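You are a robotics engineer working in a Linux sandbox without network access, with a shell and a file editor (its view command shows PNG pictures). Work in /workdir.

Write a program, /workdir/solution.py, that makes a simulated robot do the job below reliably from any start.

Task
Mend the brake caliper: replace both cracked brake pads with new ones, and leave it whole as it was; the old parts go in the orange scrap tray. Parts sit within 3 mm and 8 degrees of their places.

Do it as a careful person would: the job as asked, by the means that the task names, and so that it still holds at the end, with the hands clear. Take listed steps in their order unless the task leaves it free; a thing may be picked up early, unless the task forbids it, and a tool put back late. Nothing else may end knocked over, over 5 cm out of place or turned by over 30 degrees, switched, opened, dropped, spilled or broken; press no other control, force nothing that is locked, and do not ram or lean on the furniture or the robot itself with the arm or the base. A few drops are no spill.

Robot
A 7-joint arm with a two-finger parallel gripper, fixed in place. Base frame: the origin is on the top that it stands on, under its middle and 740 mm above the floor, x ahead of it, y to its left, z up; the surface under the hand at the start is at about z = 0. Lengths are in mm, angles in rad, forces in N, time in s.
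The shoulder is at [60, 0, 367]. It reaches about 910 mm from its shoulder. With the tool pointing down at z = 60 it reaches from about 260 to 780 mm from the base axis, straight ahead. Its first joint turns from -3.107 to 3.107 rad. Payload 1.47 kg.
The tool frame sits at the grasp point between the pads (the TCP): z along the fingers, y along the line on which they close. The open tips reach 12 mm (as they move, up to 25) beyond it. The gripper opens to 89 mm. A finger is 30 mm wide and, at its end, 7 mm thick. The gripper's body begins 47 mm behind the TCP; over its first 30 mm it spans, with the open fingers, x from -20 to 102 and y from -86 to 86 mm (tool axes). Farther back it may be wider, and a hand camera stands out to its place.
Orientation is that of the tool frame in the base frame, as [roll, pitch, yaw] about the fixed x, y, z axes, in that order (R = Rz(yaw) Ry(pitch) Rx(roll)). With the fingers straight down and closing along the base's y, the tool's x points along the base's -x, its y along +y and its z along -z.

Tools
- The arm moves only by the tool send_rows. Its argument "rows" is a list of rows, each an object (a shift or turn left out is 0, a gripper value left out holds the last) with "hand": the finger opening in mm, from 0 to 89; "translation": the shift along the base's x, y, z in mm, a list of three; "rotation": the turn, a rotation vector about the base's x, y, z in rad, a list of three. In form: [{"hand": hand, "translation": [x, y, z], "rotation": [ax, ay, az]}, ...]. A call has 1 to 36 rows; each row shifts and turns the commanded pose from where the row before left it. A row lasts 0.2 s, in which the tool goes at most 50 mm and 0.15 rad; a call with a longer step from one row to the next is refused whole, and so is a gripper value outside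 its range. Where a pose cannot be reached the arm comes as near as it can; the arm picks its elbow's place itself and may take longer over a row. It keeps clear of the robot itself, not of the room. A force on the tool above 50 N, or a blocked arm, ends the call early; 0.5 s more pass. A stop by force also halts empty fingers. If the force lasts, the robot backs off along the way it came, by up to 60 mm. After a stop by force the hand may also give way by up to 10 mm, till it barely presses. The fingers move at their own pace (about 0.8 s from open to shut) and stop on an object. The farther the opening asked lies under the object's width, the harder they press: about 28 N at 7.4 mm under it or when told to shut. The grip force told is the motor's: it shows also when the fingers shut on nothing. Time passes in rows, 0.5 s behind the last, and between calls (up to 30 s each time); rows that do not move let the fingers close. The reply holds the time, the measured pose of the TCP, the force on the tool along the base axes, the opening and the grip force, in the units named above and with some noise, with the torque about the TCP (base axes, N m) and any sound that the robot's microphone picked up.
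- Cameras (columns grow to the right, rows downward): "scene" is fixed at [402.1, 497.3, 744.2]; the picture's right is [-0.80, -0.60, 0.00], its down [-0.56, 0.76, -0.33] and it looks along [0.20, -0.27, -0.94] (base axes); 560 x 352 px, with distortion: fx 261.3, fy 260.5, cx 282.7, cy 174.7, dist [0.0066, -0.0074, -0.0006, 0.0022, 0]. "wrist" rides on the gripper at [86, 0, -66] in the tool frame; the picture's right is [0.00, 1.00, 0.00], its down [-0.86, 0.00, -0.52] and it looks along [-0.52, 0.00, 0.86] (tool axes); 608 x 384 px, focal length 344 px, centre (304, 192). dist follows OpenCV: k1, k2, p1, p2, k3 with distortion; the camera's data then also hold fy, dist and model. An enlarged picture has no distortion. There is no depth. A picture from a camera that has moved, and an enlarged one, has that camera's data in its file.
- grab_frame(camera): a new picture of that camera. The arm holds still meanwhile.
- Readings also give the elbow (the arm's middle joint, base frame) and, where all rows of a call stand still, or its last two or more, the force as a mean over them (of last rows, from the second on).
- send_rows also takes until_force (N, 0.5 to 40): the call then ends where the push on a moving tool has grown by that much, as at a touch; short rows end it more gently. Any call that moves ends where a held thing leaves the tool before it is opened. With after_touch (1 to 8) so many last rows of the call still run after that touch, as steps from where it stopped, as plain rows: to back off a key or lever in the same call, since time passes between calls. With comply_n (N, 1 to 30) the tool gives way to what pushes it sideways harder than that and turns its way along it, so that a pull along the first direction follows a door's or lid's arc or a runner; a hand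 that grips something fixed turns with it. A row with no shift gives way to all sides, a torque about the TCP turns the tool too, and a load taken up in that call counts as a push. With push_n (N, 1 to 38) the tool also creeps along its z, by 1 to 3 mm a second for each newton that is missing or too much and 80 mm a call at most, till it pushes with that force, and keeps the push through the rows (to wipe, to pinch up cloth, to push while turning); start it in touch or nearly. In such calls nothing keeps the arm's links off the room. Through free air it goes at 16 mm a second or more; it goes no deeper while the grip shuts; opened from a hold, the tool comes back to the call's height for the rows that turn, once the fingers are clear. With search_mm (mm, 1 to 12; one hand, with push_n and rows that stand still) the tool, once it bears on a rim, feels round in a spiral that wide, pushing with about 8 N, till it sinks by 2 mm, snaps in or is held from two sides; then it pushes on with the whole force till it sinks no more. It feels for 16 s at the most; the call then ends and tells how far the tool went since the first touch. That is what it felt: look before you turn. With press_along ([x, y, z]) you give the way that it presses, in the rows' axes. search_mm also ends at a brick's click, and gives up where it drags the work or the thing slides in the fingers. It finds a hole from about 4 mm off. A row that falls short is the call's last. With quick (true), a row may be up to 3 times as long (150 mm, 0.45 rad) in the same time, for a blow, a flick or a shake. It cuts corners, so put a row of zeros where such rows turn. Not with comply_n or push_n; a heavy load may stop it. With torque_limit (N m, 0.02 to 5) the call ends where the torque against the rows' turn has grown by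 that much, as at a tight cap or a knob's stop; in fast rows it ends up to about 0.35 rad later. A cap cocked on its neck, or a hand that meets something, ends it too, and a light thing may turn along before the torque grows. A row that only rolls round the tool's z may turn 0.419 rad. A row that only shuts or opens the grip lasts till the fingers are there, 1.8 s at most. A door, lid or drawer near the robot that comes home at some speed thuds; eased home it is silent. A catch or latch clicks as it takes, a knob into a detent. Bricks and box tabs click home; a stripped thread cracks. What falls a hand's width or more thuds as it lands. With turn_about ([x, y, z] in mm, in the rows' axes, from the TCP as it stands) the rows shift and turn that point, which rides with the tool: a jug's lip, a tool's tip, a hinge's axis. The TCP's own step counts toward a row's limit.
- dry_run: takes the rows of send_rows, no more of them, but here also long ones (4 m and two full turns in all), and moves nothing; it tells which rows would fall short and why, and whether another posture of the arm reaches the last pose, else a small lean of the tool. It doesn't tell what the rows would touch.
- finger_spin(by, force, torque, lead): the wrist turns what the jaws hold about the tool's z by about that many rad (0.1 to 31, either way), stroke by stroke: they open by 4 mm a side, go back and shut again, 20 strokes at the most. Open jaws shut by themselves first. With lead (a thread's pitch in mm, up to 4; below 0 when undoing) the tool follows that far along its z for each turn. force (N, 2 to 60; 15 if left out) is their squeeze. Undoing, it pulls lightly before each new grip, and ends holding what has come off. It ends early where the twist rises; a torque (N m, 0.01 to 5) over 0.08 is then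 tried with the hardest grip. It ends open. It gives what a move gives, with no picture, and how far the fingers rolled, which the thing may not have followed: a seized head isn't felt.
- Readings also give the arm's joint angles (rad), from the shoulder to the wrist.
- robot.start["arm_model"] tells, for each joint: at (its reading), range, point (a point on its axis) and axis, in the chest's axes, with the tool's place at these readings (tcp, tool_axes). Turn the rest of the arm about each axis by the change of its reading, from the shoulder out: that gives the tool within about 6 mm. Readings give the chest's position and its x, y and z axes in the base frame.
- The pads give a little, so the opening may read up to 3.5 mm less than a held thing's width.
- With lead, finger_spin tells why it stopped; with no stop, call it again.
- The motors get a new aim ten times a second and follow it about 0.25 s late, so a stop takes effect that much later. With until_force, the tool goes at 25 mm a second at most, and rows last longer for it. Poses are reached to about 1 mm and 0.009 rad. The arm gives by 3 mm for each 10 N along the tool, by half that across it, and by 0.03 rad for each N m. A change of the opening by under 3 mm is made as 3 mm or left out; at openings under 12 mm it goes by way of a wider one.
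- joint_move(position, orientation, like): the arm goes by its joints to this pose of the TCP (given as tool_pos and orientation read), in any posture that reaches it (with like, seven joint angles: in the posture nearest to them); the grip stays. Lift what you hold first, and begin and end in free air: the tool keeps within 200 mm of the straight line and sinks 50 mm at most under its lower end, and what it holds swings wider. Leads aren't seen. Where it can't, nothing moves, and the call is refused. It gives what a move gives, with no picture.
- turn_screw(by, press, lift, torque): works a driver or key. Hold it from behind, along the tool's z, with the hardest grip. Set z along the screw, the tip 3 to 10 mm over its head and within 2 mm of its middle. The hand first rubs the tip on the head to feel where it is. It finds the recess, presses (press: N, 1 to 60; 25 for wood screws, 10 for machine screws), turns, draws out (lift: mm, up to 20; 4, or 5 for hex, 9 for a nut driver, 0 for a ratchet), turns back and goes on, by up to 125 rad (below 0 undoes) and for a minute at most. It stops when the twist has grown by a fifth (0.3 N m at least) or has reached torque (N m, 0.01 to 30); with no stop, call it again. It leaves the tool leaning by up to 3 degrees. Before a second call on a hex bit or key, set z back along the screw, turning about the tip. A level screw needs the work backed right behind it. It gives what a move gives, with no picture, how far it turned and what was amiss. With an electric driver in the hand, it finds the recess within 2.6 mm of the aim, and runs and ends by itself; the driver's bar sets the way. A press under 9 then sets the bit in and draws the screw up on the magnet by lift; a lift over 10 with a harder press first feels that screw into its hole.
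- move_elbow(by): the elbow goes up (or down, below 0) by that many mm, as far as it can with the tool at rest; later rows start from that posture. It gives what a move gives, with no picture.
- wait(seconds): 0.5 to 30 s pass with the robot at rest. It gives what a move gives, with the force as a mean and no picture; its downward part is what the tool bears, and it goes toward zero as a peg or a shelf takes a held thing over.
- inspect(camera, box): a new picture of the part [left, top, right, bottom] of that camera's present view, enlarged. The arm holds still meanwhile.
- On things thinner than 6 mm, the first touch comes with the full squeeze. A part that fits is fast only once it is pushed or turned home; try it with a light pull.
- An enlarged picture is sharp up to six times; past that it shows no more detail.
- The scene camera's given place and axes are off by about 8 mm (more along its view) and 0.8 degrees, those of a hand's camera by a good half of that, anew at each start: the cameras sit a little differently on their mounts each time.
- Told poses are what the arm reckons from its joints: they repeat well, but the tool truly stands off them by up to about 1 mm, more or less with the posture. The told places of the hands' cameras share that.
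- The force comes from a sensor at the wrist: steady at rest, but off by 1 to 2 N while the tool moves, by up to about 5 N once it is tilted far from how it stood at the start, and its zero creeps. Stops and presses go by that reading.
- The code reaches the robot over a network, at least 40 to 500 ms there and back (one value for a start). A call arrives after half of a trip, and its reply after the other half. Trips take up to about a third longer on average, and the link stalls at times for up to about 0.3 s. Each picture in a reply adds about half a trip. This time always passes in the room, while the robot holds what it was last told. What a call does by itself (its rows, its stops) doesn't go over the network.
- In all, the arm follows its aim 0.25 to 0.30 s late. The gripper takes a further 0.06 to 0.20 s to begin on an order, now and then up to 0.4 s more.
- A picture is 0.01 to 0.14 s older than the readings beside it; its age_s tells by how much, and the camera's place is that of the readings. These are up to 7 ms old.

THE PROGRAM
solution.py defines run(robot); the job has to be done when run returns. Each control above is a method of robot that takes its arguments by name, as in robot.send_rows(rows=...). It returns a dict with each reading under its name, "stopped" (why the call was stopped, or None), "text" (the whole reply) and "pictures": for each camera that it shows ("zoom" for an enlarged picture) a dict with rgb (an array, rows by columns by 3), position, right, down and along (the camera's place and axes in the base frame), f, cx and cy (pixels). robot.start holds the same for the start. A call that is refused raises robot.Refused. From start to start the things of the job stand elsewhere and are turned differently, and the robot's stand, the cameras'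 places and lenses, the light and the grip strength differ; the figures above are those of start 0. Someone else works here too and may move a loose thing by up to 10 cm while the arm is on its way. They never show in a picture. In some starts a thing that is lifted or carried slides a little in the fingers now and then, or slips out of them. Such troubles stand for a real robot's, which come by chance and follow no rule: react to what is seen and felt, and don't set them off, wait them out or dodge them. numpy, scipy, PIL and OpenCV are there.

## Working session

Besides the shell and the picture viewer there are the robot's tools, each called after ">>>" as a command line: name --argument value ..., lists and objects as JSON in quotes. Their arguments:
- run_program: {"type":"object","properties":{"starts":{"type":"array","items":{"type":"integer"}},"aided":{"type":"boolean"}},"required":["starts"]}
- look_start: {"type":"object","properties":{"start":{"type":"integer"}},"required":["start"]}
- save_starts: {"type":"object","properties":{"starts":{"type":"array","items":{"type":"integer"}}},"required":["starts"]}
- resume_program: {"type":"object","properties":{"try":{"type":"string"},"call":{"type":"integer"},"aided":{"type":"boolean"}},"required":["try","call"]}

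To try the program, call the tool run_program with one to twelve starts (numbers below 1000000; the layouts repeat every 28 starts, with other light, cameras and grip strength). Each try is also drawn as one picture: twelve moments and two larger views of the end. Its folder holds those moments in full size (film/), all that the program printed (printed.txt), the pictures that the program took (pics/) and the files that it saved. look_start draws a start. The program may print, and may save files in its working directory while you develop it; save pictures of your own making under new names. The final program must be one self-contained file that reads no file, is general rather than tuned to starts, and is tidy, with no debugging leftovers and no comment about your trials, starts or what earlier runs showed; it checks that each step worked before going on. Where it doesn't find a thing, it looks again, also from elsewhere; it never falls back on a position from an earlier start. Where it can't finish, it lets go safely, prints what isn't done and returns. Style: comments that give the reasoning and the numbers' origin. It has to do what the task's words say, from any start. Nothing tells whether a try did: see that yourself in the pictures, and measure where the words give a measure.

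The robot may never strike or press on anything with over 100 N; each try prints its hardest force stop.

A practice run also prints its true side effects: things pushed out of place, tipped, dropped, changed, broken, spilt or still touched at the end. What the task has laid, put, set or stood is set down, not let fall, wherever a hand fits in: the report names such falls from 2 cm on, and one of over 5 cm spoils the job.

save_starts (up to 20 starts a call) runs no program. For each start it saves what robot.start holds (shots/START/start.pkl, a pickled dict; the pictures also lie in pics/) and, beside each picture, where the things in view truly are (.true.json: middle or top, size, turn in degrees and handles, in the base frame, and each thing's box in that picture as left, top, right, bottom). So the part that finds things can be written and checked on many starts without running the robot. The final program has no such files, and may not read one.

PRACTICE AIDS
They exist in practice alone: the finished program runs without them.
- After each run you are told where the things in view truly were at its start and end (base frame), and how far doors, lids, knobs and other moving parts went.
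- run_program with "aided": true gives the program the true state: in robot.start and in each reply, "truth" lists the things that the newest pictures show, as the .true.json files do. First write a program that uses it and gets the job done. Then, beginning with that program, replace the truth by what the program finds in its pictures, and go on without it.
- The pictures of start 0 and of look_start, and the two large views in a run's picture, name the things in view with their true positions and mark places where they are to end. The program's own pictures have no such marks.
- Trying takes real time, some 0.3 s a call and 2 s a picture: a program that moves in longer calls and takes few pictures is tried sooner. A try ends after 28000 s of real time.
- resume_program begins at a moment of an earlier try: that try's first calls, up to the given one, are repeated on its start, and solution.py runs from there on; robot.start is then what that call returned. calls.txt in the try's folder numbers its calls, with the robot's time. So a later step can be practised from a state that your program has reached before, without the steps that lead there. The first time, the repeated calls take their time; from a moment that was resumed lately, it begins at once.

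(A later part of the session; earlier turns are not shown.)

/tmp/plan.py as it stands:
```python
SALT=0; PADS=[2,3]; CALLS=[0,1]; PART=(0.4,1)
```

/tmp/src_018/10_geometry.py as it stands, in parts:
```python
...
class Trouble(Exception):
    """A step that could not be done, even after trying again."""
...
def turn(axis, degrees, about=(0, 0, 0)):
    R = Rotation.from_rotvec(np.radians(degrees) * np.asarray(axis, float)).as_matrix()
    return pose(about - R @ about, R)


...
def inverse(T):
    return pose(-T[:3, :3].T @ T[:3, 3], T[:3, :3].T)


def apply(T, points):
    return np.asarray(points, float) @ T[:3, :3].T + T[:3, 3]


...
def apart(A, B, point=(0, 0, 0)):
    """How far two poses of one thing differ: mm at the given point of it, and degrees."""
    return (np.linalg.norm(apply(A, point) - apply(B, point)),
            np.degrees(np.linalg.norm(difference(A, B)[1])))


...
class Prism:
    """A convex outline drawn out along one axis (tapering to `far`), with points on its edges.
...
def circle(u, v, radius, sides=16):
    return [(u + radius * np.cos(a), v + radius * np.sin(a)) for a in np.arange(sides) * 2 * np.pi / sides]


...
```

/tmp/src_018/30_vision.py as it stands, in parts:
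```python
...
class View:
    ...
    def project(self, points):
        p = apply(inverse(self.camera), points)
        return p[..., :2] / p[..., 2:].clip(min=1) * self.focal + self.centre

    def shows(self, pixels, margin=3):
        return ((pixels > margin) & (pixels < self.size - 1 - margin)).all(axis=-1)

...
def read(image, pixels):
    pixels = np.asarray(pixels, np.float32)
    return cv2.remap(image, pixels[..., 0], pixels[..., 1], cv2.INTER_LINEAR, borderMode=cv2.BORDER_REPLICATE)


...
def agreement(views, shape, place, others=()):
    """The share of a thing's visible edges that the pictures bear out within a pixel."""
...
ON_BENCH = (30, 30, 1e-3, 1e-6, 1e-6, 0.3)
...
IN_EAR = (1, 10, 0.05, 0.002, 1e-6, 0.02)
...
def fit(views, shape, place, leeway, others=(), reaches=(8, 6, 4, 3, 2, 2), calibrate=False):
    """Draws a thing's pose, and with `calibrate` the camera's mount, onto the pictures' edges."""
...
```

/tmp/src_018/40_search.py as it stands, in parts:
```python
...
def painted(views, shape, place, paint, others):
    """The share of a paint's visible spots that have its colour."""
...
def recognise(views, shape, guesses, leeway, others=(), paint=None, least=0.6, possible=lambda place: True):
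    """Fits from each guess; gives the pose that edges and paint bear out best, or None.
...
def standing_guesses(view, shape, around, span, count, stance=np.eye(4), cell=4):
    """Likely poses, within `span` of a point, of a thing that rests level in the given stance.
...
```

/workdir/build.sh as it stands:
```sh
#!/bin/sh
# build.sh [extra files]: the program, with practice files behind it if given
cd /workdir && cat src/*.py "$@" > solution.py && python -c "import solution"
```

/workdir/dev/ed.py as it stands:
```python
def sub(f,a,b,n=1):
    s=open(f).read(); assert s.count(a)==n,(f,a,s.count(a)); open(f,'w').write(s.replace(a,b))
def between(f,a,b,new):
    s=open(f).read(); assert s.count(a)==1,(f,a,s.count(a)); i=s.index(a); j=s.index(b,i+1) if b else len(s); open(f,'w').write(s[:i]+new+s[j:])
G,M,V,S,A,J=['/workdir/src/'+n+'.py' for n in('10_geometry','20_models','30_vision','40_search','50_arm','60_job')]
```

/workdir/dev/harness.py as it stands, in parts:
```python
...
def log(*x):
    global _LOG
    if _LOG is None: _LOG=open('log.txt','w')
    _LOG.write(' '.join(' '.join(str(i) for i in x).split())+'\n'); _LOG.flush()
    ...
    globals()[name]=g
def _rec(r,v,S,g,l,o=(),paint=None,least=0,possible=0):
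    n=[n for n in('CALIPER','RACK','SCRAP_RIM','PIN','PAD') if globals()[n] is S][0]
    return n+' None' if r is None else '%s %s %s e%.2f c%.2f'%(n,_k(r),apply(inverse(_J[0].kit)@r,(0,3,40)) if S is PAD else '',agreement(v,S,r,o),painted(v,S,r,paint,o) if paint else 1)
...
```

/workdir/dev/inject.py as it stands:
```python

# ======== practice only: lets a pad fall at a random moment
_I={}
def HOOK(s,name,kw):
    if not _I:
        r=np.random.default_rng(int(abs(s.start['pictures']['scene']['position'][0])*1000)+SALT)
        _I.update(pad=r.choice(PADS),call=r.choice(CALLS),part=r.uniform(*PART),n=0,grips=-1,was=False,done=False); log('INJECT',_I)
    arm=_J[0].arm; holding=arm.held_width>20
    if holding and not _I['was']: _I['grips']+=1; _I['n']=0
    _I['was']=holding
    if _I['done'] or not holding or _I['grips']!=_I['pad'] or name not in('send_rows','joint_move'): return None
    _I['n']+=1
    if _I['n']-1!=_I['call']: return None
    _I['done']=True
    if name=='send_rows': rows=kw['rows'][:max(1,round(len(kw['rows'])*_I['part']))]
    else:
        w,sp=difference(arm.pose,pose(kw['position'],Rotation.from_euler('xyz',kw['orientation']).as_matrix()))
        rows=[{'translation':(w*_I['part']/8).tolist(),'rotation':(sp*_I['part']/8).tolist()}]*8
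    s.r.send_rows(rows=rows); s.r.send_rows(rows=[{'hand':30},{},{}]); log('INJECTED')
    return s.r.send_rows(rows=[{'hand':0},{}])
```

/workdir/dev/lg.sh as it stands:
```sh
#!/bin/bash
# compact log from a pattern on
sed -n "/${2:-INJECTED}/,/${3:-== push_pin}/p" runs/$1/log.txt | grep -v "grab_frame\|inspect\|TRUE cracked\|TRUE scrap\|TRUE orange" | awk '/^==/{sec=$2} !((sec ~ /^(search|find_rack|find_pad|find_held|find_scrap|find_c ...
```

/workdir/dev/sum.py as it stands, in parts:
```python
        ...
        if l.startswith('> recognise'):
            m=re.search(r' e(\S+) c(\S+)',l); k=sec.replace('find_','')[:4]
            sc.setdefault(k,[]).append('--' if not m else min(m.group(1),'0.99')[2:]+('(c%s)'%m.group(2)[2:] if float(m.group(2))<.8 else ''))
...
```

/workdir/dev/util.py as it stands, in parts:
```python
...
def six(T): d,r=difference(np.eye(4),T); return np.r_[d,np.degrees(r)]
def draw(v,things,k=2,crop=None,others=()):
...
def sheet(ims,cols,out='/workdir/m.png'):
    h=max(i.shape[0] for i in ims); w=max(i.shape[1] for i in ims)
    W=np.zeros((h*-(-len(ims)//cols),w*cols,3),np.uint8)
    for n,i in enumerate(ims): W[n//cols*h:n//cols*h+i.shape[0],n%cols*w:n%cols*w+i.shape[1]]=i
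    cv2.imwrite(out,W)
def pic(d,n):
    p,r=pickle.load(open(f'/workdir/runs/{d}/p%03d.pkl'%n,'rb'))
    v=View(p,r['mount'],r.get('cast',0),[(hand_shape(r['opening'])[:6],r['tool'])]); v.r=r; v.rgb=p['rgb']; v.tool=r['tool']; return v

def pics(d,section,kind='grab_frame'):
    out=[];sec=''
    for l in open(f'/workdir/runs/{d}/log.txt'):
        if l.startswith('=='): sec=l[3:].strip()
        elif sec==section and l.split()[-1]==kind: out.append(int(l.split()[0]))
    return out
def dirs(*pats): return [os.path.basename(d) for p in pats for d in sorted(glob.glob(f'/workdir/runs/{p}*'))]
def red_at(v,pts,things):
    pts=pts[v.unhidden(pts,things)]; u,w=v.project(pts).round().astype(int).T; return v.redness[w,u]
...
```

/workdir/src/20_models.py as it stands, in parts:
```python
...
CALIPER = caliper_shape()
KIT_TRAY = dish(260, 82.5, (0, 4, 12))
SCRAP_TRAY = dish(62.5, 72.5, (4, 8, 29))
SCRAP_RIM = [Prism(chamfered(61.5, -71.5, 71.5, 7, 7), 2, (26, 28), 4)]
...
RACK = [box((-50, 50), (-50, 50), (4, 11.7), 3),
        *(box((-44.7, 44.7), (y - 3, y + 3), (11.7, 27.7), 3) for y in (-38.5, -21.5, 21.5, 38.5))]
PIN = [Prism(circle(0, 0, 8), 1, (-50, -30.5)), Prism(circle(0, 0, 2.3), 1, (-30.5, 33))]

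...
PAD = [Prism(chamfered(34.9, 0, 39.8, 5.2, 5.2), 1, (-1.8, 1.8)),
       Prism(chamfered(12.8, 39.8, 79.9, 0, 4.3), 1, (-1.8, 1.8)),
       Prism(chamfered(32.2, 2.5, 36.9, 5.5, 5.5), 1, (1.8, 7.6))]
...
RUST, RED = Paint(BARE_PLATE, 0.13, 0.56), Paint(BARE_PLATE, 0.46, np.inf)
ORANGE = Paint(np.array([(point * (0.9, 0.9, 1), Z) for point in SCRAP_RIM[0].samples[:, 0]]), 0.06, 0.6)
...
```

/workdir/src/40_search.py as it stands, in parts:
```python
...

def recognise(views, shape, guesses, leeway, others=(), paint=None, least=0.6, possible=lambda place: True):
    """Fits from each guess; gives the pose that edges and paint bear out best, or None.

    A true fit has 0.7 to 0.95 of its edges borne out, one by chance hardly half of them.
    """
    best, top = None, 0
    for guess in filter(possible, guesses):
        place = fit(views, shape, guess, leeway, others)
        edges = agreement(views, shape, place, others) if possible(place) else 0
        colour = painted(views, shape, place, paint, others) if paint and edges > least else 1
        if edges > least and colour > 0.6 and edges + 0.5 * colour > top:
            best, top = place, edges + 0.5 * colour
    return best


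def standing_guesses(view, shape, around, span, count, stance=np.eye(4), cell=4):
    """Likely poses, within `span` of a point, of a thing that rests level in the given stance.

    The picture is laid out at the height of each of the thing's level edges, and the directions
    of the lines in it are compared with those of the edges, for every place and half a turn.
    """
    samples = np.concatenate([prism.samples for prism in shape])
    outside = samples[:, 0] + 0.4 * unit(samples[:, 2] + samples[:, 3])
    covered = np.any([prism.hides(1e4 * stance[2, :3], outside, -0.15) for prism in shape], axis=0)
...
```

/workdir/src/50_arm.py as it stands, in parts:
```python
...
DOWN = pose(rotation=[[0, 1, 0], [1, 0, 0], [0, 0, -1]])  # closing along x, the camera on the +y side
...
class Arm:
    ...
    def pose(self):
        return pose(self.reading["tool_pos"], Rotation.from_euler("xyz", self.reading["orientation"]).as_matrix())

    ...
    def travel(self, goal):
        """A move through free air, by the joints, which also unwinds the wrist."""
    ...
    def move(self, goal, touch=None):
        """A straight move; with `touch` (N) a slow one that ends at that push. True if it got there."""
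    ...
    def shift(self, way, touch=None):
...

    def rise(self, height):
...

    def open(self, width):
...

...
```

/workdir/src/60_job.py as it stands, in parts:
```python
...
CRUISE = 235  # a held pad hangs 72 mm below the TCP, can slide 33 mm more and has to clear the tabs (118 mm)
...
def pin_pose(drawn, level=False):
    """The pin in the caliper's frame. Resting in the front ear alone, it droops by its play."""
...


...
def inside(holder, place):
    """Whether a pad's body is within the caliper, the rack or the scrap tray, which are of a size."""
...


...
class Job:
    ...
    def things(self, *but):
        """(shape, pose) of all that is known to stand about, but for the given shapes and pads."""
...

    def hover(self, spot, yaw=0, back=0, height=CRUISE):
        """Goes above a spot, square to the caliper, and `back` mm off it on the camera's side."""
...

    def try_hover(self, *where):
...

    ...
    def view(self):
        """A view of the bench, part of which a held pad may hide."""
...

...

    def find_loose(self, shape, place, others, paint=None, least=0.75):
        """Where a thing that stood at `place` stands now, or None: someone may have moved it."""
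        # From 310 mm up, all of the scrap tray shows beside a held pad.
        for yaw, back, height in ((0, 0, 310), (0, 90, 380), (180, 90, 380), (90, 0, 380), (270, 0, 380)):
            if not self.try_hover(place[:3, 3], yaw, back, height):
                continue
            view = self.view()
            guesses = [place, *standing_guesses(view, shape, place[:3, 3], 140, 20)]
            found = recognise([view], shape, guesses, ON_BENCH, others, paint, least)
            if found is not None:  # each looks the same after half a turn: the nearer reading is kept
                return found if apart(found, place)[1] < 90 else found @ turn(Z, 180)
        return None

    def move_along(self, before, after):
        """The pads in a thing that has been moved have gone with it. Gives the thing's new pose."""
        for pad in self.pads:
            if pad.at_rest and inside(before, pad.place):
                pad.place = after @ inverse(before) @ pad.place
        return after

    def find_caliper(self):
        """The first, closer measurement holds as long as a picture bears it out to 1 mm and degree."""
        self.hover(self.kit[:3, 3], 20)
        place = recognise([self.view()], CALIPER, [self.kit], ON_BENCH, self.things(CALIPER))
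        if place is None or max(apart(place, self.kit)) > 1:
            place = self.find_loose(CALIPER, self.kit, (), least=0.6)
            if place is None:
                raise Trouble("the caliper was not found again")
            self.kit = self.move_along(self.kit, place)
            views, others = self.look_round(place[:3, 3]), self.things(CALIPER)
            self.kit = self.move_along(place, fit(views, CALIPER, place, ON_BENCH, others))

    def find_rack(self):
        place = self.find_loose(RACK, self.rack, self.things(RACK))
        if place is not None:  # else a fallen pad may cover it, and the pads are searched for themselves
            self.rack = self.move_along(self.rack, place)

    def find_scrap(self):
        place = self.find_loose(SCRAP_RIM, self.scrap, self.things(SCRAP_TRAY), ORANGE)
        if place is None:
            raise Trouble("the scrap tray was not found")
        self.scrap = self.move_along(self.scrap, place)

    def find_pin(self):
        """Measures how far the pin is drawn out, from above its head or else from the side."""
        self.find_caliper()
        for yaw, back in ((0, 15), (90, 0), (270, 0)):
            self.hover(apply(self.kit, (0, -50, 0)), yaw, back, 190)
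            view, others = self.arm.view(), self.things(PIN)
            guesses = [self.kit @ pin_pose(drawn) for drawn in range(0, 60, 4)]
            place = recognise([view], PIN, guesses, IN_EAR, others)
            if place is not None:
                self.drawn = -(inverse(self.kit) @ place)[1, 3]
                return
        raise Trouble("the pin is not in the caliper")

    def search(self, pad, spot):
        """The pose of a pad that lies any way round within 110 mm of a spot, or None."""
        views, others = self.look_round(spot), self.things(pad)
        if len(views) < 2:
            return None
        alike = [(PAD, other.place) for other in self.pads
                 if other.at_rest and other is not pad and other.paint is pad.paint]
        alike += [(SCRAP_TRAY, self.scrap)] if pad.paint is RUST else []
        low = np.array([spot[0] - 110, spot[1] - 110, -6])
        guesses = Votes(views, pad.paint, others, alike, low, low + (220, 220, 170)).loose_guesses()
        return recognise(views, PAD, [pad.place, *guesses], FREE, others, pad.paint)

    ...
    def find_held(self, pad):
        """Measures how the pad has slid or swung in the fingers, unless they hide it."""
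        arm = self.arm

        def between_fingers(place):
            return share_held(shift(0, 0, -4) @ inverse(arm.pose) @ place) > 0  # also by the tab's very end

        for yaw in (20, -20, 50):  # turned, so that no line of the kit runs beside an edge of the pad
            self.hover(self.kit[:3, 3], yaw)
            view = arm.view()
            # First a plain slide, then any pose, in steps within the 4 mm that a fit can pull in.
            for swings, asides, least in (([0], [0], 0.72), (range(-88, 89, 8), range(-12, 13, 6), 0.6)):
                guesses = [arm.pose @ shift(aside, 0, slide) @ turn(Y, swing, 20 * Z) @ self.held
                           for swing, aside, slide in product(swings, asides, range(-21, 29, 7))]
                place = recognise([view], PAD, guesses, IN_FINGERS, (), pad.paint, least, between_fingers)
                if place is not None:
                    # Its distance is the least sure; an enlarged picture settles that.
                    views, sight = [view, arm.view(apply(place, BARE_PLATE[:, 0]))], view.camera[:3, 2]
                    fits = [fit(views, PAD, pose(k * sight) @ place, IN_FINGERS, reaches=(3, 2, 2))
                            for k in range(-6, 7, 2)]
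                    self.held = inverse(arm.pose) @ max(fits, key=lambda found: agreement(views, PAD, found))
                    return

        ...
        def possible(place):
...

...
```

View /workdir/m.png

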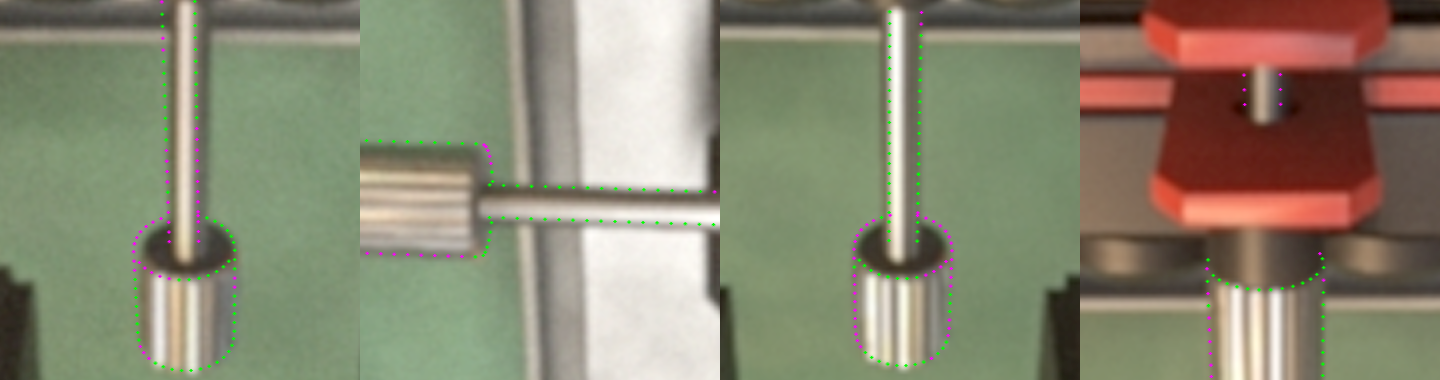

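```bash
cd /workdir && export OMP_NUM_THREADS=1 && cat > /tmp/t.py <<'E'
exec(open('dev/util.py').read())
from multiprocessing import Pool
def pinviews(d):
    L=open(f'runs/{d}/log.txt').read().splitlines()
    return [pic(d,[int(m.split()[0]) for m in L[:i] if m.endswith('grab_frame')][-1]) for i,l in enumerate(L) if l.startswith('> recognise PIN')]
VS=[]
for d in dirs('021'):
    vs=pinviews(d); VS+=[(v,0 if i in(0,len(vs)-1) else 48.5) for i,v in enumerate(vs)]
def ev(p):
    R,a,b,r_,sp=p
    P=[Prism(circle(0,0,R),1,(a,b),1.5),Prism(circle(0,0,r_),1,(b,33),sp)]
    T=[];M=[];D=[]
    for v,x0 in VS:
        r=v.r; kit=r['kit']; o=[(CALIPER,kit)]+[(PAD,q[2]) for q in r['pads'] if q[3]]
        fs=[fit([v],P,kit@pin_pose(x),IN_EAR,o) for x in range(0,60,4)]
        s=[(agreement([v],P,f,o),-(inverse(kit)@f)[1,3]) for f in fs]
        t=max(q for q in s if abs(q[1]-x0)<2.5); w=max(q for q in s if abs(q[1]-x0)>=2.5)
        T.append(t[0]); M.append(t[0]-w[0]); D+=[t[1]] if x0==0 else []
    return '%s true min %.2f mean %.2f margin min %.2f mean %.2f home %.1f..%.1f'%(p,min(T),np.mean(T),min(M),np.mean(M),min(D),max(D))
ps=[(8,-50,-30.5,2.3,2),(7.6,-50,-30.5,2.3,2),(7.3,-50,-30.5,2.3,2),(7.6,-50,-30.5,2.3,6),(7.6,-50,-30.5,2.8,6),(7.6,-50,-30.5,1.8,6),(7.6,-50.6,-30.5,2.3,6),(7.6,-50,-30,2.3,6)]
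with Pool(8) as p: print(*p.map(ev,ps),sep='\n')
E
time python3 /tmp/t.py
```

```text
(8, -50, -30.5, 2.3, 2) true min 0.55 mean 0.76 margin min -0.06 mean 0.24 home -0.8..0.3
(7.6, -50, -30.5, 2.3, 2) true min 0.49 mean 0.74 margin min -0.06 mean 0.21 home -1.0..0.4
(7.3, -50, -30.5, 2.3, 2) true min 0.53 mean 0.76 margin min -0.01 mean 0.21 home -1.0..0.6
(7.6, -50, -30.5, 2.3, 6) true min 0.58 mean 0.74 margin min 0.08 mean 0.28 home -1.0..0.4
(7.6, -50, -30.5, 2.8, 6) true min 0.57 mean 0.74 margin min 0.10 mean 0.30 home -0.9..0.5
(7.6, -50, -30.5, 1.8, 6) true min 0.56 mean 0.73 margin min 0.11 mean 0.28 home -0.9..0.4
(7.6, -50.6, -30.5, 2.3, 6) true min 0.50 mean 0.75 margin min 0.07 mean 0.28 home -1.5..0.2
(7.6, -50, -30, 2.3, 6) true min 0.50 mean 0.74 margin min 0.09 mean 0.29 home -1.1..0.8
real	1m14.673s
user	2m15.303s
sys	0m0.637s
```

```bash
cd /workdir && export OMP_NUM_THREADS=1 && cat > /tmp/e.py <<'E'
exec(open('dev/ed.py').read())
sub(M,'PIN = [Prism(circle(0, 0, 8), 1, (-50, -30.5)), Prism(circle(0, 0, 2.3), 1, (-30.5, 33))]',
'''# The shank looks the same however far it is drawn out, so it gets few samples.
PIN = [Prism(circle(0, 0, 7.8), 1, (-50, -30.5), 1.5), Prism(circle(0, 0, 2.6), 1, (-30.5, 33), 6)]''')
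between(J,'    def find_pin(','    def search(','''    def find_pin(self):
        """Measures how far the pin is drawn out. It shines, so one view alone is not trusted."""
        self.find_caliper()
        views, guesses = [], [self.kit @ pin_pose(drawn) for drawn in range(0, 60, 4)]
        for yaw in (70, 0, -70, 35, -35):
            if self.try_hover(apply(self.kit, (0, -50, 0)), yaw, 15, 190):
                views.append(self.view())
            place = recognise(views[-2:], PIN, guesses, IN_EAR, self.things(PIN), least=0.55) if views[1:] else None
            if place is not None:
                self.drawn = -(inverse(self.kit) @ place)[1, 3]
                return
        raise Trouble("the pin is not in the caliper")

''')
sub(J,'''                    self.held = inverse(arm.pose) @ max(fits, key=lambda found: agreement(views, PAD, found))
''','''                    seen = inverse(arm.pose) @ max(fits, key=lambda found: agreement(views, PAD, found))
                    if max(apart(seen, self.held)) < 2.5:  # it has not moved: two measurements of one place
                        seen[:3, 3] = (seen[:3, 3] + self.held[:3, 3]) / 2
                    self.held = seen
''')
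E
python3 /tmp/e.py; sed -i "s/k=sec.replace('find_','')\[:4\]/k='pin' if 'PIN' in l else 'in' if sec=='find_scrap' and 'PAD' in l else sec.replace('find_','')[:4]/" dev/sum.py
cat > /tmp/t.py <<'E'
exec(open('dev/util.py').read())
ims=[]
for d in dirs('021'):
    L=open(f'runs/{d}/log.txt').read().splitlines(); out=[]
    for i,l in enumerate(L):
        if l.startswith('> recognise SCRAP'):
            v=pic(d,[int(m.split()[0]) for m in L[:i] if m.endswith('grab_frame')][-1]); r=v.r
            o=[(CALIPER,r['kit']),(KIT_TRAY,r['kit'])]+[(PAD,p[2]) for p in r['pads'] if p[3]]
            f=fit([v],SCRAP_RIM,r['scrap'],ON_BENCH,o)
            x=red_at(v,apply(f,ORANGE.spots[:,0]),o)
            out.append('e%.2f c%.2f %s%s'%(agreement([v],SCRAP_RIM,f,o),painted([v],SCRAP_RIM,f,ORANGE,o),'/'.join('%.0f'%a for a in 100*np.percentile(x,[20,50,80])),'*'*('None' in l)))
            if 'None' in l: ims.append(draw(v,[(SCRAP_RIM,f)],2,(190,100,420,320),o))
    print(d[4:],*out,sep=' | ')
sheet(ims,3)
E
python3 /tmp/t.py
```

```text
start56 | e0.97 c1.00 30/32/33 | e0.95 c0.89 29/31/32 | e0.96 c0.92 28/31/32 | e0.95 c0.89 28/31/32
start57 | e0.94 c1.00 29/31/32 | e0.94 c1.00 28/30/32 | e0.96 c1.00 29/31/33 | e0.57 c1.00 28/30/32* | e0.93 c1.00 28/29/31
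start58 | e0.98 c1.00 30/31/33 | e0.97 c1.00 29/32/33 | e0.98 c1.00 30/31/33 | e0.62 c1.00 29/31/32* | e0.92 c1.00 29/31/33
start59 | e0.98 c1.00 30/31/32 | e0.98 c1.00 29/31/32 | e0.97 c1.00 29/31/32 | e0.98 c1.00 28/30/32
start60 | e0.97 c1.00 28/30/32 | e0.98 c1.00 28/30/32 | e0.96 c1.00 27/29/31 | e0.96 c1.00 28/30/32
start61 | e0.98 c1.00 30/32/34 | e0.97 c1.00 29/31/33 | e0.76 c1.00 30/32/34 | e0.98 c1.00 29/31/33
start62 | e0.99 c1.00 30/32/33 | e0.69 c1.00 30/32/33* | e0.90 c1.00 28/31/32 | e0.99 c1.00 29/32/33 | e0.93 c1.00 29/31/32
start63 | e0.98 c1.00 30/31/32 | e0.97 c1.00 28/30/32 | e0.95 c1.00 29/31/32 | e0.97 c1.00 28/30/32
start64 | e0.97 c1.00 28/30/32 | e0.97 c1.00 27/29/31 | e0.96 c1.00 27/29/32 | e0.98 c1.00 25/29/31
start65 | e0.98 c1.00 29/31/33 | e0.98 c0.87 26/30/32 | e0.96 c0.87 26/30/32 | e0.96 c0.88 27/30/33
start66 | e0.99 c1.00 29/31/32 | e0.98 c1.00 29/31/32 | e0.82 c1.00 29/31/32 | e0.96 c1.00 28/31/32
start67 | e0.96 c1.00 26/29/31 | e0.94 c1.00 27/31/32 | e0.97 c1.00 27/29/30 | e0.91 c1.00 27/29/31
```

View /workdir/m.png

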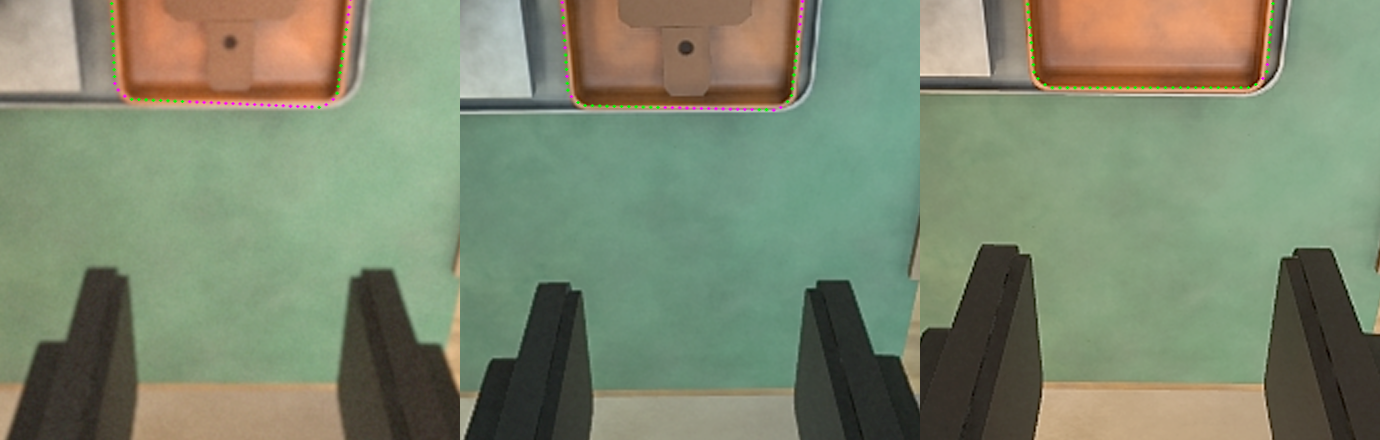

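```bash
cd /workdir && cat > /tmp/e.py <<'E'
exec(open('dev/ed.py').read())
sub(J,'''            guesses = [place, *standing_guesses(view, shape, place[:3, 3], 140, 20)]
''','''            # Several guesses at the old place, as a single fit may be drawn onto a line beside an edge.
            guesses = [place @ shift(x, y, 0) for x, y in product((0, -2, 2), repeat=2)]
            guesses += standing_guesses(view, shape, place[:3, 3], 140, 20)
''')
E
python3 /tmp/e.py
cat > dev/push.py <<'E'

# ======== practice only: shoves the caliper and the rack between a look and the grip
_P={'n':0}
_pick=Job.pick
def _shove(self,pad):
    _P['n']+=1; a=self.arm; back=a.aim
    def push(p,q):
        a.rise(CRUISE); self.hover(apply(self.tray,p)); a.move(self.tray@pose(p)@DOWN,touch=20); a.move(self.tray@pose(q)@DOWN,touch=39)
        a.move(self.tray@pose(p)@DOWN); a.rise(CRUISE); a.travel(back); log('INJECTED')
    if _P['n']==2: push((95,-35,75),(62,-35,75))
    if pad.paint is RED and 'r' not in _P: _P['r']=1; push((-160,64,39),(-160,38,39))
    return _pick(self,pad)
Job.pick=_shove
E
./build.sh dev/harness.py dev/push.py
```

```text
(no output)
```

>>> run_program --starts '[68,69]' --aided true

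```text
start 68: the program ran to its end; ended at 443 s after 266 calls; force stops 0; side effects: none; picture: runs/022_start68/film.png
truly, at the start (base frame, mm): new brake pad middle [235.0, 201.0, 52.0], turned 0.0 degrees; new brake pad middle [235.0, 259.0, 52.0], turned 180.0 degrees; pad pin middle [420.0, 222.0, 90.0], turned 0.0 degrees; cracked brake pad middle [420.0, 223.0, 78.0], turned 0.0 degrees; cracked brake pad middle [420.0, 237.0, 78.0], turned 180.0 degrees; scrap top [605.0, 230.0, 8.0], turned 0.0 degrees; leaflet middle [413.0, 483.0, 133.0], turned -13.0 degrees; brake caliper middle [420.0, 230.0, 51.0], turned 0.0 degrees; grey job tray middle [420.0, 230.0, 6.0], turned 0.0 degrees; pad rack middle [235.0, 230.0, 16.0], turned 0.0 degrees; orange scrap tray middle [605.0, 230.0, 17.0], turned 0.0 degrees
truly, at the end (base frame, mm): new brake pad middle [420.0, 223.0, 78.0], turned 0.0 degrees; new brake pad middle [420.0, 237.0, 78.0], turned -180.0 degrees; pad pin middle [420.0, 222.0, 90.0], turned 0.0 degrees; cracked brake pad middle [606.0, 252.0, 13.0], turned 0.0 degrees; cracked brake pad middle [606.0, 206.0, 17.0], turned -180.0 degrees; scrap top [605.0, 230.0, 8.0], turned 0.0 degrees; brake caliper middle [420.0, 230.0, 51.0], turned 0.0 degrees; grey job tray middle [420.0, 230.0, 6.0], turned 0.0 degrees; leaflet middle [413.0, 483.0, 133.0], turned -13.0 degrees; orange scrap tray middle [605.0, 230.0, 17.0], turned 0.0 degrees; pad rack middle [234.0, 211.0, 16.0], turned -1.0 degrees
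Done: both pads are replaced, the pin is home and the cracked pads are in the scrap tray.

start 69: the program ran to its end; ended at 376 s after 247 calls; force stops 0; side effects: none; picture: runs/022_start69/film.png
truly, at the start (base frame, mm): new brake pad middle [235.0, 201.0, 52.0], turned 0.0 degrees; new brake pad middle [235.0, 259.0, 52.0], turned 180.0 degrees; pad pin middle [420.0, 222.0, 90.0], turned 0.0 degrees; cracked brake pad middle [420.0, 223.0, 78.0], turned 0.0 degrees; cracked brake pad middle [420.0, 237.0, 78.0], turned 180.0 degrees; scrap top [605.0, 230.0, 8.0], turned 0.0 degrees; leaflet middle [460.0, 438.0, 133.0], turned 0.0 degrees; brake caliper middle [420.0, 230.0, 51.0], turned 0.0 degrees; pad rack middle [235.0, 230.0, 16.0], turned 0.0 degrees; grey job tray middle [420.0, 230.0, 6.0], turned 0.0 degrees; yellow cloth middle [8.0, 316.0, 23.0], its own corners [[-89.0, 282.0, 1.0], [9.0, 366.0, 1.0], [121.0, 286.0, 1.0], [87.0, 313.0, 19.0]], 18% lying open; orange scrap tray middle [605.0, 230.0, 17.0], turned 0.0 degrees
truly, at the end (base frame, mm): new brake pad middle [420.0, 223.0, 78.0], turned 0.0 degrees; new brake pad middle [420.0, 237.0, 78.0], turned -180.0 degrees; pad pin middle [420.0, 222.0, 90.0], turned 0.0 degrees; cracked brake pad middle [607.0, 252.0, 13.0], turned 0.0 degrees; cracked brake pad middle [607.0, 215.0, 17.0], turned 180.0 degrees; scrap top [605.0, 230.0, 8.0], turned 0.0 degrees; brake caliper middle [420.0, 230.0, 51.0], turned 0.0 degrees; leaflet middle [460.0, 438.0, 133.0], turned 0.0 degrees; grey job tray middle [420.0, 230.0, 6.0], turned 0.0 degrees; orange scrap tray middle [605.0, 230.0, 17.0], turned 0.0 degrees; pad rack middle [234.0, 213.0, 16.0],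 turned -1.0 degrees
Done: both pads are replaced, the pin is home and the cracked pads are in the scrap tray.
```

```bash
cd /workdir && python3 dev/sum.py 022 -v; dev/lg.sh 022_start68 | grep -v "TRUE new" | head -32
```

```text
022_start68 Done 443 {'search': 1} kit:79 meas:79,60,76,78 cali:85,87,86,85,83,82,83,85,86,86 pin:72,76,81,74 pad:88,84,80,64,--,85,86,82 held:82,78,--,83,78 scra:97,97,97,98 in:77,87 rack:89,--,--,--,--,-- sear:80
022_start69 Done 376  kit:76 meas:83,71,76,70 cali:82,82,81,80,83,80,82,82,81,83 pin:77,72,76,68 pad:84,73,81,57,89,76,84,77 held:79,78,--,81,79 scra:99,98,98,98 in:71,63 rack:81,--,--,87
INJECTED
== pick
> plan_grip ('[0.1 13.5 108.9 0.8 0 0.]', 'tip in pad', '[0 -4 46.9]', 0) 0.2s
99  [0 29.8 199.8 -0.1 0.2 0.1] F [0.4 0.3 0.1] op 37.6
100  [0.2 12.9 155.3 0.6 0 0.] F [0.3 -0.1 0.3] op 37.6
101  [0.4 12.9 143.9 0.5 0 0.1] F [0.1 -0.1 0.1] op 37.6 T5
102  [0 13.7 109.4 0.5 0 0.1] F [0.5 0 -0.1] op 37.6 T5
103  [-0.3 13.9 109 0.8 0.1 -0.] F [0.1 0.5 0.3] op 25.8
104  [0.2 13.9 158 0.8 0 0.1] F [0.6 0.1 -1.3] op 25.8 T8
105  [-0.3 13.5 233.9 0.7 0.1 0.1] F [0 0.4 -1.1] op 25.8
== lay_in_scrap
== find_held
> PAD [1.7 -4.1 164 0.4 0.2 -160.2] [2.5 -7 204.] e0.78 c0.89 0.1s
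held [0.2 -4.4 47.1] swing 0.1
== find_scrap
> SCRAP_RIM [186.4 0.6 0 0 0 -0.] e0.97 c1.00 0.8s
== lay_down
115 joint [186.4 -43.8 235 -0.1 0 0.] F [0.2 0.2 -1.8] op 25.8
116  [186.6 -43.7 184.2 60 0 0.1] F [2.2 0.9 -1.6] op 25.8
117  [185.8 -43.4 84.8 59.9 0.1 0.1] F [2.4 1.2 -1.7] op 25.8 T6
118  [185.8 -43.1 55.3 59.9 0.1 0.1] F [2.5 1 -1.8] op 25.8 T3 stopped in row 10: the force on th
119  [185.8 -43.4 55.1 59.9 0 -0.] F [2.5 0.9 -0.4] op 37.6
120  [185.4 -43.7 95.7 59.9 0.1 0.] F [2.4 1 -0.7] op 37.6
== in_scrap
== find_scrap
> SCRAP_RIM [186.2 0.6 0 0 0 -0.] e0.98 c1.00 0.7s
> PAD [185.5 15.2 20.5 0.9 127.4 -126.] [185.7 -24.8 17.1] e0.87 c1.00 0.2s
== fit_pad
== find_rack
> RACK [-185.4 0.9 0 0 0 -0.] e0.89 c1.00 1.0s
== find_pad
> PAD [-185.1 -32.3 12 -2 0 0.1] [-185.1 -27.9 51.9] e0.80 c0.90 0.0s
```

```bash
cd /workdir && export OMP_NUM_THREADS=1; grep -B8 -m1 INJECTED runs/022_start68/log.txt | grep -v TRUE | cut -c1-130; cat > /tmp/t.py <<'E'
exec(open('dev/util.py').read())
for d in ('022_start68','022_start69','021_start56','018_start21'):
    for n in pics(d,'find_rack')[1:4]:
        v=pic(d,n); r=v.r; kit=r['kit']
        o=[(CALIPER,kit),(KIT_TRAY,kit)]+[(PAD,p[2]) for p in r['pads'] if p[3]]
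        fs=[fit([v],RACK,g,ON_BENCH,o) for g in standing_guesses(v,RACK,r['rack'][:3,3],140,20)]
        s=sorted([(agreement([v],RACK,f,o),*six(inverse(kit)@f)[[0,1,5]]) for f in fs])[::-1]
        w=[a for a in s if np.hypot(a[1]-s[0][1],a[2]-s[0][2])>2][0]
        print(d,n,'%.2f (%.0f %.0f %.0f)'%s[0],'%.2f (%.0f %.0f %.0f)'%w)
E
python3 /tmp/t.py
```

```text
92 send_ t152 [ -0.4 30.4 235.4 0. -0.1 0.1] F [ 0.7 -0. 0.1] op 37.6
93 joint t154 [ 94.6 -33.7 234.7 0. -0.1 0.1] F [ 0.2 -0.1 -0.2] op 37.6
94 send_ t163 [ 95. -34.8 76.5 -0. 0. 0.1] F [0.1 0.2 0.1] op 37.6 touch=20
95 send_ t166 [ 64.3 -34.9 78.7 0.1 -0.4 0. ] F [ 4.6 -0.1 1.2] op 39.1 touch=39
96 send_ t167 [ 92.7 -34.6 73.6 -0.1 0.2 0.1] F [ 0.7 -0. 0.3] op 37.6
97 send_ t169 [ 92.1 -35.8 233.2 -0.1 0.2 -0. ] F [ 0.2 0.1 -0.4] op 37.6
98 joint t171 [ 0.8 30.1 199.9 -0.1 0.2 -0. ] F [ 0.6 0.2 -0.1] op 37.6
INJECTED
022_start68 173 0.63 (-186 -12 -1) 0.37 (-67 -20 -90)
022_start68 176 0.58 (-186 -11 -1) 0.47 (-84 -23 -90)
022_start68 179 0.63 (-185 -24 -1) 0.49 (-186 -47 -0)
022_start69 173 0.64 (-186 -13 -1) 0.56 (-184 58 -2)
022_start69 176 0.59 (-186 -12 -1) 0.43 (-145 -36 1)
022_start69 179 0.87 (-184 -19 -1) 0.41 (-185 -72 -1)
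021_start56 132 0.70 (-185 77 0) 0.60 (-185 59 -0)
021_start56 135 0.53 (-185 6 0) 0.53 (-67 -25 90)
021_start56 170 0.81 (-185 -1 -0) 0.73 (-185 76 -0)
018_start21 134 0.89 (-185 -1 -0) 0.74 (-185 76 -0)
018_start21 148 0.72 (-185 65 -0) 0.70 (-185 -1 -0)
018_start21 151 0.51 (-185 5 -0) 0.40 (-185 -18 -0)
```

```bash
cd /workdir && cat > /tmp/e.py <<'E'
exec(open('dev/ed.py').read())
between(S,'def recognise(','def standing_guesses(','''def recognise(views, shape, guesses, leeway, others=(), paint=None, least=0.6, possible=lambda place: True, load=()):
    """Fits from each guess; gives the pose that edges and paint bear out best, or None.

    A true fit has 0.65 to 0.95 of its edges borne out, one by chance hardly half of them.
    `load` are the poses, in the thing's frame, of the pads that ride on it and hide part of it.
    """
    def around(place):
        return [*others, *((PAD, place @ pad) for pad in load)]

    best, top = None, 0
    for guess in filter(possible, guesses):
        place = fit(views, shape, guess, leeway, around(guess))
        edges = agreement(views, shape, place, around(place)) if possible(place) else 0
        colour = painted(views, shape, place, paint, around(place)) if paint and edges > least else 1
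        if edges > least and colour > 0.6 and edges + 0.5 * colour > top:
            best, top = place, edges + 0.5 * colour
    return best


''')
between(J,'    def find_loose(','    def move_along(','''    def find_loose(self, shape, place, paint=None):
        """Where a thing that stood at `place` stands now, or None: someone may have moved it."""
        load = [inverse(place) @ pad.place for pad in self.pads if inside(place, pad.place)]

        def in_picture(guess):  # a strip of it at the picture's rim would match any parallel lines
            return view.shows(view.project(apply(guess, 0.6 * shape[0].corners))).all()

        # From 310 mm up, all of the scrap tray shows beside a held pad.
        for yaw, back, height in ((0, 0, 310), (0, 90, 380), (180, 90, 380), (90, 0, 380), (270, 0, 380)):
            if not self.try_hover(place[:3, 3], yaw, back, height):
                continue
            view = self.view()
            # Several guesses at the old place, as a single fit may be drawn onto a line beside an edge.
            guesses = [place @ shift(x, y, 0) for x, y in product((0, -2, 2), repeat=2)]
            guesses += standing_guesses(view, shape, place[:3, 3], 140, 20)
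            # Each of them looks the same after half a turn: the nearer reading is kept.
            guesses = [guess if apart(guess, place)[1] < 90 else guess @ turn(Z, 180) for guess in guesses]
            found = recognise([view], shape, guesses, ON_BENCH, (), paint, 0.68, in_picture, load)
            if found is not None:
                return found
        return None

''')
sub(J,'self.find_loose(CALIPER, self.kit, (), least=0.6)','self.find_loose(CALIPER, self.kit)')
sub(J,'self.find_loose(RACK, self.rack, self.things(RACK))','self.find_loose(RACK, self.rack)')
sub(J,'self.scrap, self.things(SCRAP_TRAY), ORANGE)','self.scrap, ORANGE)')
sub('/workdir/dev/harness.py','least=0,possible=0):','least=0,possible=0,load=()):\n    if r is not None: o=[*o,*((PAD,r@p) for p in load)]')
sub('/workdir/dev/push.py','push((95,-35,75),(62,-35,75))','push((100,-20,68),(68,-20,68))')
E
python3 /tmp/e.py && ./build.sh dev/harness.py dev/push.py
```

```text
(no output)
```

>>> run_program --starts '[70,72]' --aided true

```text
start 70: the program ran to its end; ended at 406 s after 257 calls; force stops 0; side effects: none; picture: runs/023_start70/film.png
truly, at the start (base frame, mm): new brake pad middle [235.0, 151.0, 52.0], turned 0.0 degrees; new brake pad middle [235.0, 209.0, 52.0], turned 180.0 degrees; pad pin middle [420.0, 172.0, 90.0], turned 0.0 degrees; cracked brake pad middle [420.0, 173.0, 78.0], turned 0.0 degrees; cracked brake pad middle [420.0, 187.0, 78.0], turned 180.0 degrees; scrap top [605.0, 180.0, 8.0], turned 0.0 degrees; brake caliper middle [420.0, 180.0, 51.0], turned 0.0 degrees; grey job tray middle [420.0, 180.0, 6.0], turned 0.0 degrees; orange scrap tray middle [605.0, 180.0, 17.0], turned 0.0 degrees; leaflet middle [369.0,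 407.0, 133.0], turned -6.0 degrees; pad rack middle [235.0, 180.0, 16.0], turned 0.0 degrees
truly, at the end (base frame, mm): new brake pad middle [420.0, 173.0, 78.0], turned 0.0 degrees; new brake pad middle [420.0, 187.0, 78.0], turned 180.0 degrees; pad pin middle [420.0, 172.0, 90.0], turned 0.0 degrees; cracked brake pad middle [606.0, 202.0, 13.0], turned 0.0 degrees; cracked brake pad middle [605.0, 162.0, 17.0], turned 180.0 degrees; scrap top [605.0, 180.0, 8.0], turned 0.0 degrees; brake caliper middle [420.0, 180.0, 51.0], turned 0.0 degrees; leaflet middle [369.0, 407.0, 133.0], turned -6.0 degrees; grey job tray middle [420.0, 180.0, 6.0], turned 0.0 degrees; orange scrap tray middle [605.0, 180.0, 17.0], turned 0.0 degrees; pad rack middle [235.0, 162.0, 16.0], turned -1.0 degrees
Done: both pads are replaced, the pin is home and the cracked pads are in the scrap tray.

start 72: the program ran to its end; ended at 357 s after 241 calls; force stops 0; side effects: none; picture: runs/023_start72/film.png
truly, at the start (base frame, mm): new brake pad middle [235.0, 201.0, 52.0], turned 0.0 degrees; new brake pad middle [235.0, 259.0, 52.0], turned 180.0 degrees; pad pin middle [420.0, 222.0, 90.0], turned 0.0 degrees; cracked brake pad middle [420.0, 223.0, 78.0], turned 0.0 degrees; cracked brake pad middle [420.0, 237.0, 78.0], turned 180.0 degrees; scrap top [605.0, 230.0, 8.0], turned 0.0 degrees; leaflet middle [375.0, 447.0, 133.0], turned 2.0 degrees; yellow cloth middle [8.0, 316.0, 23.0], its own corners [[-89.0, 282.0, 1.0], [9.0, 366.0, 1.0], [121.0, 286.0, 1.0], [87.0, 313.0, 19.0]], 18% lying open; pad rack middle [235.0, 230.0, 16.0], turned 0.0 degrees; brake caliper middle [420.0, 230.0, 51.0], turned 0.0 degrees; grey job tray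 middle [420.0, 230.0, 6.0], turned 0.0 degrees
truly, at the end (base frame, mm): new brake pad middle [420.0, 223.0, 78.0], turned 0.0 degrees; new brake pad middle [420.0, 237.0, 78.0], turned -180.0 degrees; pad pin middle [420.0, 222.0, 90.0], turned 0.0 degrees; cracked brake pad middle [603.0, 248.0, 13.0], turned -1.0 degrees; cracked brake pad middle [607.0, 204.0, 17.0], turned 180.0 degrees; scrap top [605.0, 230.0, 8.0], turned 0.0 degrees; brake caliper middle [420.0, 230.0, 51.0], turned 0.0 degrees; leaflet middle [375.0, 447.0, 133.0], turned 2.0 degrees; grey job tray middle [420.0, 230.0, 6.0], turned 0.0 degrees; orange scrap tray middle [605.0, 230.0, 17.0], turned 0.0 degrees; pad rack middle [235.0, 211.0, 16.0], turned 0.0 degrees
Done: both pads are replaced, the pin is home and the cracked pads are in the scrap tray.
```

```bash
cd /workdir && python3 dev/sum.py 023 -v; echo 'SALT=1; PADS=[0,1]; CALLS=[0,0,1,1,3]; PART=(0.5,1)' > /tmp/plan.py; ./build.sh dev/harness.py dev/inject.py /tmp/plan.py
```

```text
023_start70 Done 406 {'search': 1} kit:81 meas:83,69,83,75 cali:87,88,88,87,84,87,85,86,89,87 pin:68,75,72,81 pad:85,92,78,72,--,91,89,92 held:84,82,--,88,86 scra:98,96,98,97 in:84,60 rack:88,--,69 sear:83
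023_start72 Done 357  kit:83 meas:84,71,79,83 cali:87,88,89,87,86,88,88,88,88,89 pin:69,77,80,78 pad:87,96,78,74,91(c77),92,87,97 held:85,86,--,81(c78),86 scra:97,98,97,97 in:77,89 rack:91,68
```

```bash
cd /workdir && export OMP_NUM_THREADS=1; grep -B9 -m1 INJECTED runs/023_start70/log.txt | grep  "touch=39\|caliper" | cut -c1-130; grep -h "RACK\|TRUE pad rack" runs/023_start7[02]/log.txt; cat > /tmp/t.py <<'E'
exec(open('dev/util.py').read())
ims=[]
for d,k in (('023_start70',1),('023_start70',2),('023_start72',1)):
    n=pics(d,'find_rack')[k]; v=pic(d,n); r=v.r; kit=r['kit']
    load=[inverse(r['rack'])@p[2] for p in r['pads'] if inside(r['rack'],p[2])]
    g=kit@shift(-185,-18,0); o=[(PAD,g@p) for p in load]; f=fit([v],RACK,g,ON_BENCH,o); print(len(load),six(inverse(kit)@f),agreement([v],RACK,f,o))
    c=v.project(f[:3,3]).astype(int); ims.append(draw(v,[(RACK,f)],3,(c[0]-75,max(0,c[1]-70),c[0]+75,c[1]+80),o))
sheet(ims,3)
E
python3 /tmp/t.py
```

```text
95 send_ t160 [ 72.3 -20.4 71.5 0.1 -0.6 -0. ] F [ 5.8 -0.8 0.1] op 38.5 touch=39
TRUE pad rack [235. 180. 16.] 0.0 0
> recognise RACK [-184.5 -0.8 0. 0. 0. 0. ] e0.88 c1.00 0.5s
TRUE pad rack [-184. -18.1 16. ] -1.0 0
> recognise RACK None 0.5s
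> recognise RACK [-184.9 -12.9 -0. 0. -0. -1.2] e0.69 c1.00 0.6s
TRUE pad rack [235. 230. 16.] 0.0 0
> recognise RACK [-185.4 1.5 0. 0. -0. -0. ] e0.91 c1.00 0.5s
TRUE pad rack [-185.5 -17.7 16. ] 0.0 0
> recognise RACK [-185.8 -12.1 0. -0. 0. -0.1] e0.68 c1.00 0.6s
1 [-185.04  -19.32    0.     -0.      0.     -1.02] 0.8739255014326648
1 [-184.92  -19.16    0.     -0.     -0.     -1.19] 0.9294403892944039
1 [-185.73  -17.93    0.      0.      0.     -0.08] 0.8928571428571429
```

View /workdir/m.png

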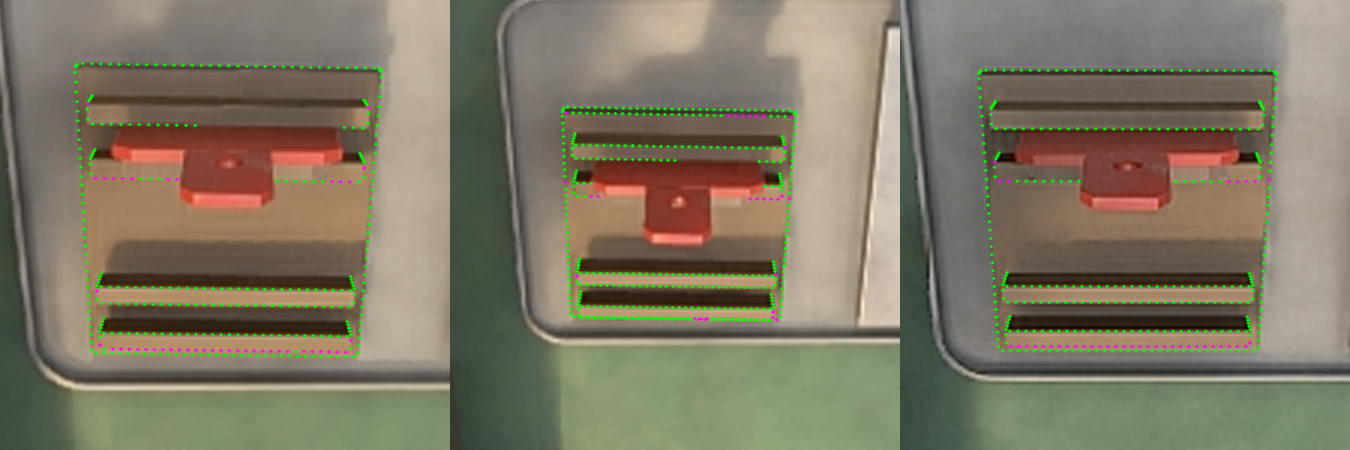

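```bash
cd /workdir && cat > /tmp/e.py <<'E'
exec(open('dev/ed.py').read())
between(J,'            # Several guesses at the old place','        return None\n','''            # Each of them looks the same after half a turn: the nearer reading is kept.
            guesses = [guess if apart(guess, place)[1] < 90 else guess @ turn(Z, 180)
                       for guess in standing_guesses(view, shape, place[:3, 3], 140, 20)]
            rough = recognise([view], shape, guesses, ON_BENCH, (), paint, 0.45, in_picture, load)
            # A fit may settle on lines beside the true edges, so its neighbourhood is tried as well.
            guesses = [guess @ shift(x, y, 0) for guess in (place, rough) if guess is not None
                       for x, y in product((0, -3, 3), (0, -3, 3, -6, 6))]
            found = recognise([view], shape, guesses, ON_BENCH, (), paint, 0.7, in_picture, load)
            if found is not None:
                return found
''')
f='/workdir/dev/push.py'
sub(f,'def push(p,q):','def push(p,q,yaw=0):\n        D=turn(Z,yaw)@DOWN')
sub(f,'self.hover(apply(self.tray,p))','self.hover(apply(self.tray,p),yaw)')
sub(f,'pose(p)@DOWN','pose(p)@D',2); sub(f,'pose(q)@DOWN','pose(q)@D')
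sub(f,'push((100,-20,68),(68,-20,68))','push((90,-30,68),(56,-30,68),-90)')
E
python3 /tmp/e.py && ./build.sh dev/harness.py dev/push.py
```

```text
(no output)
```

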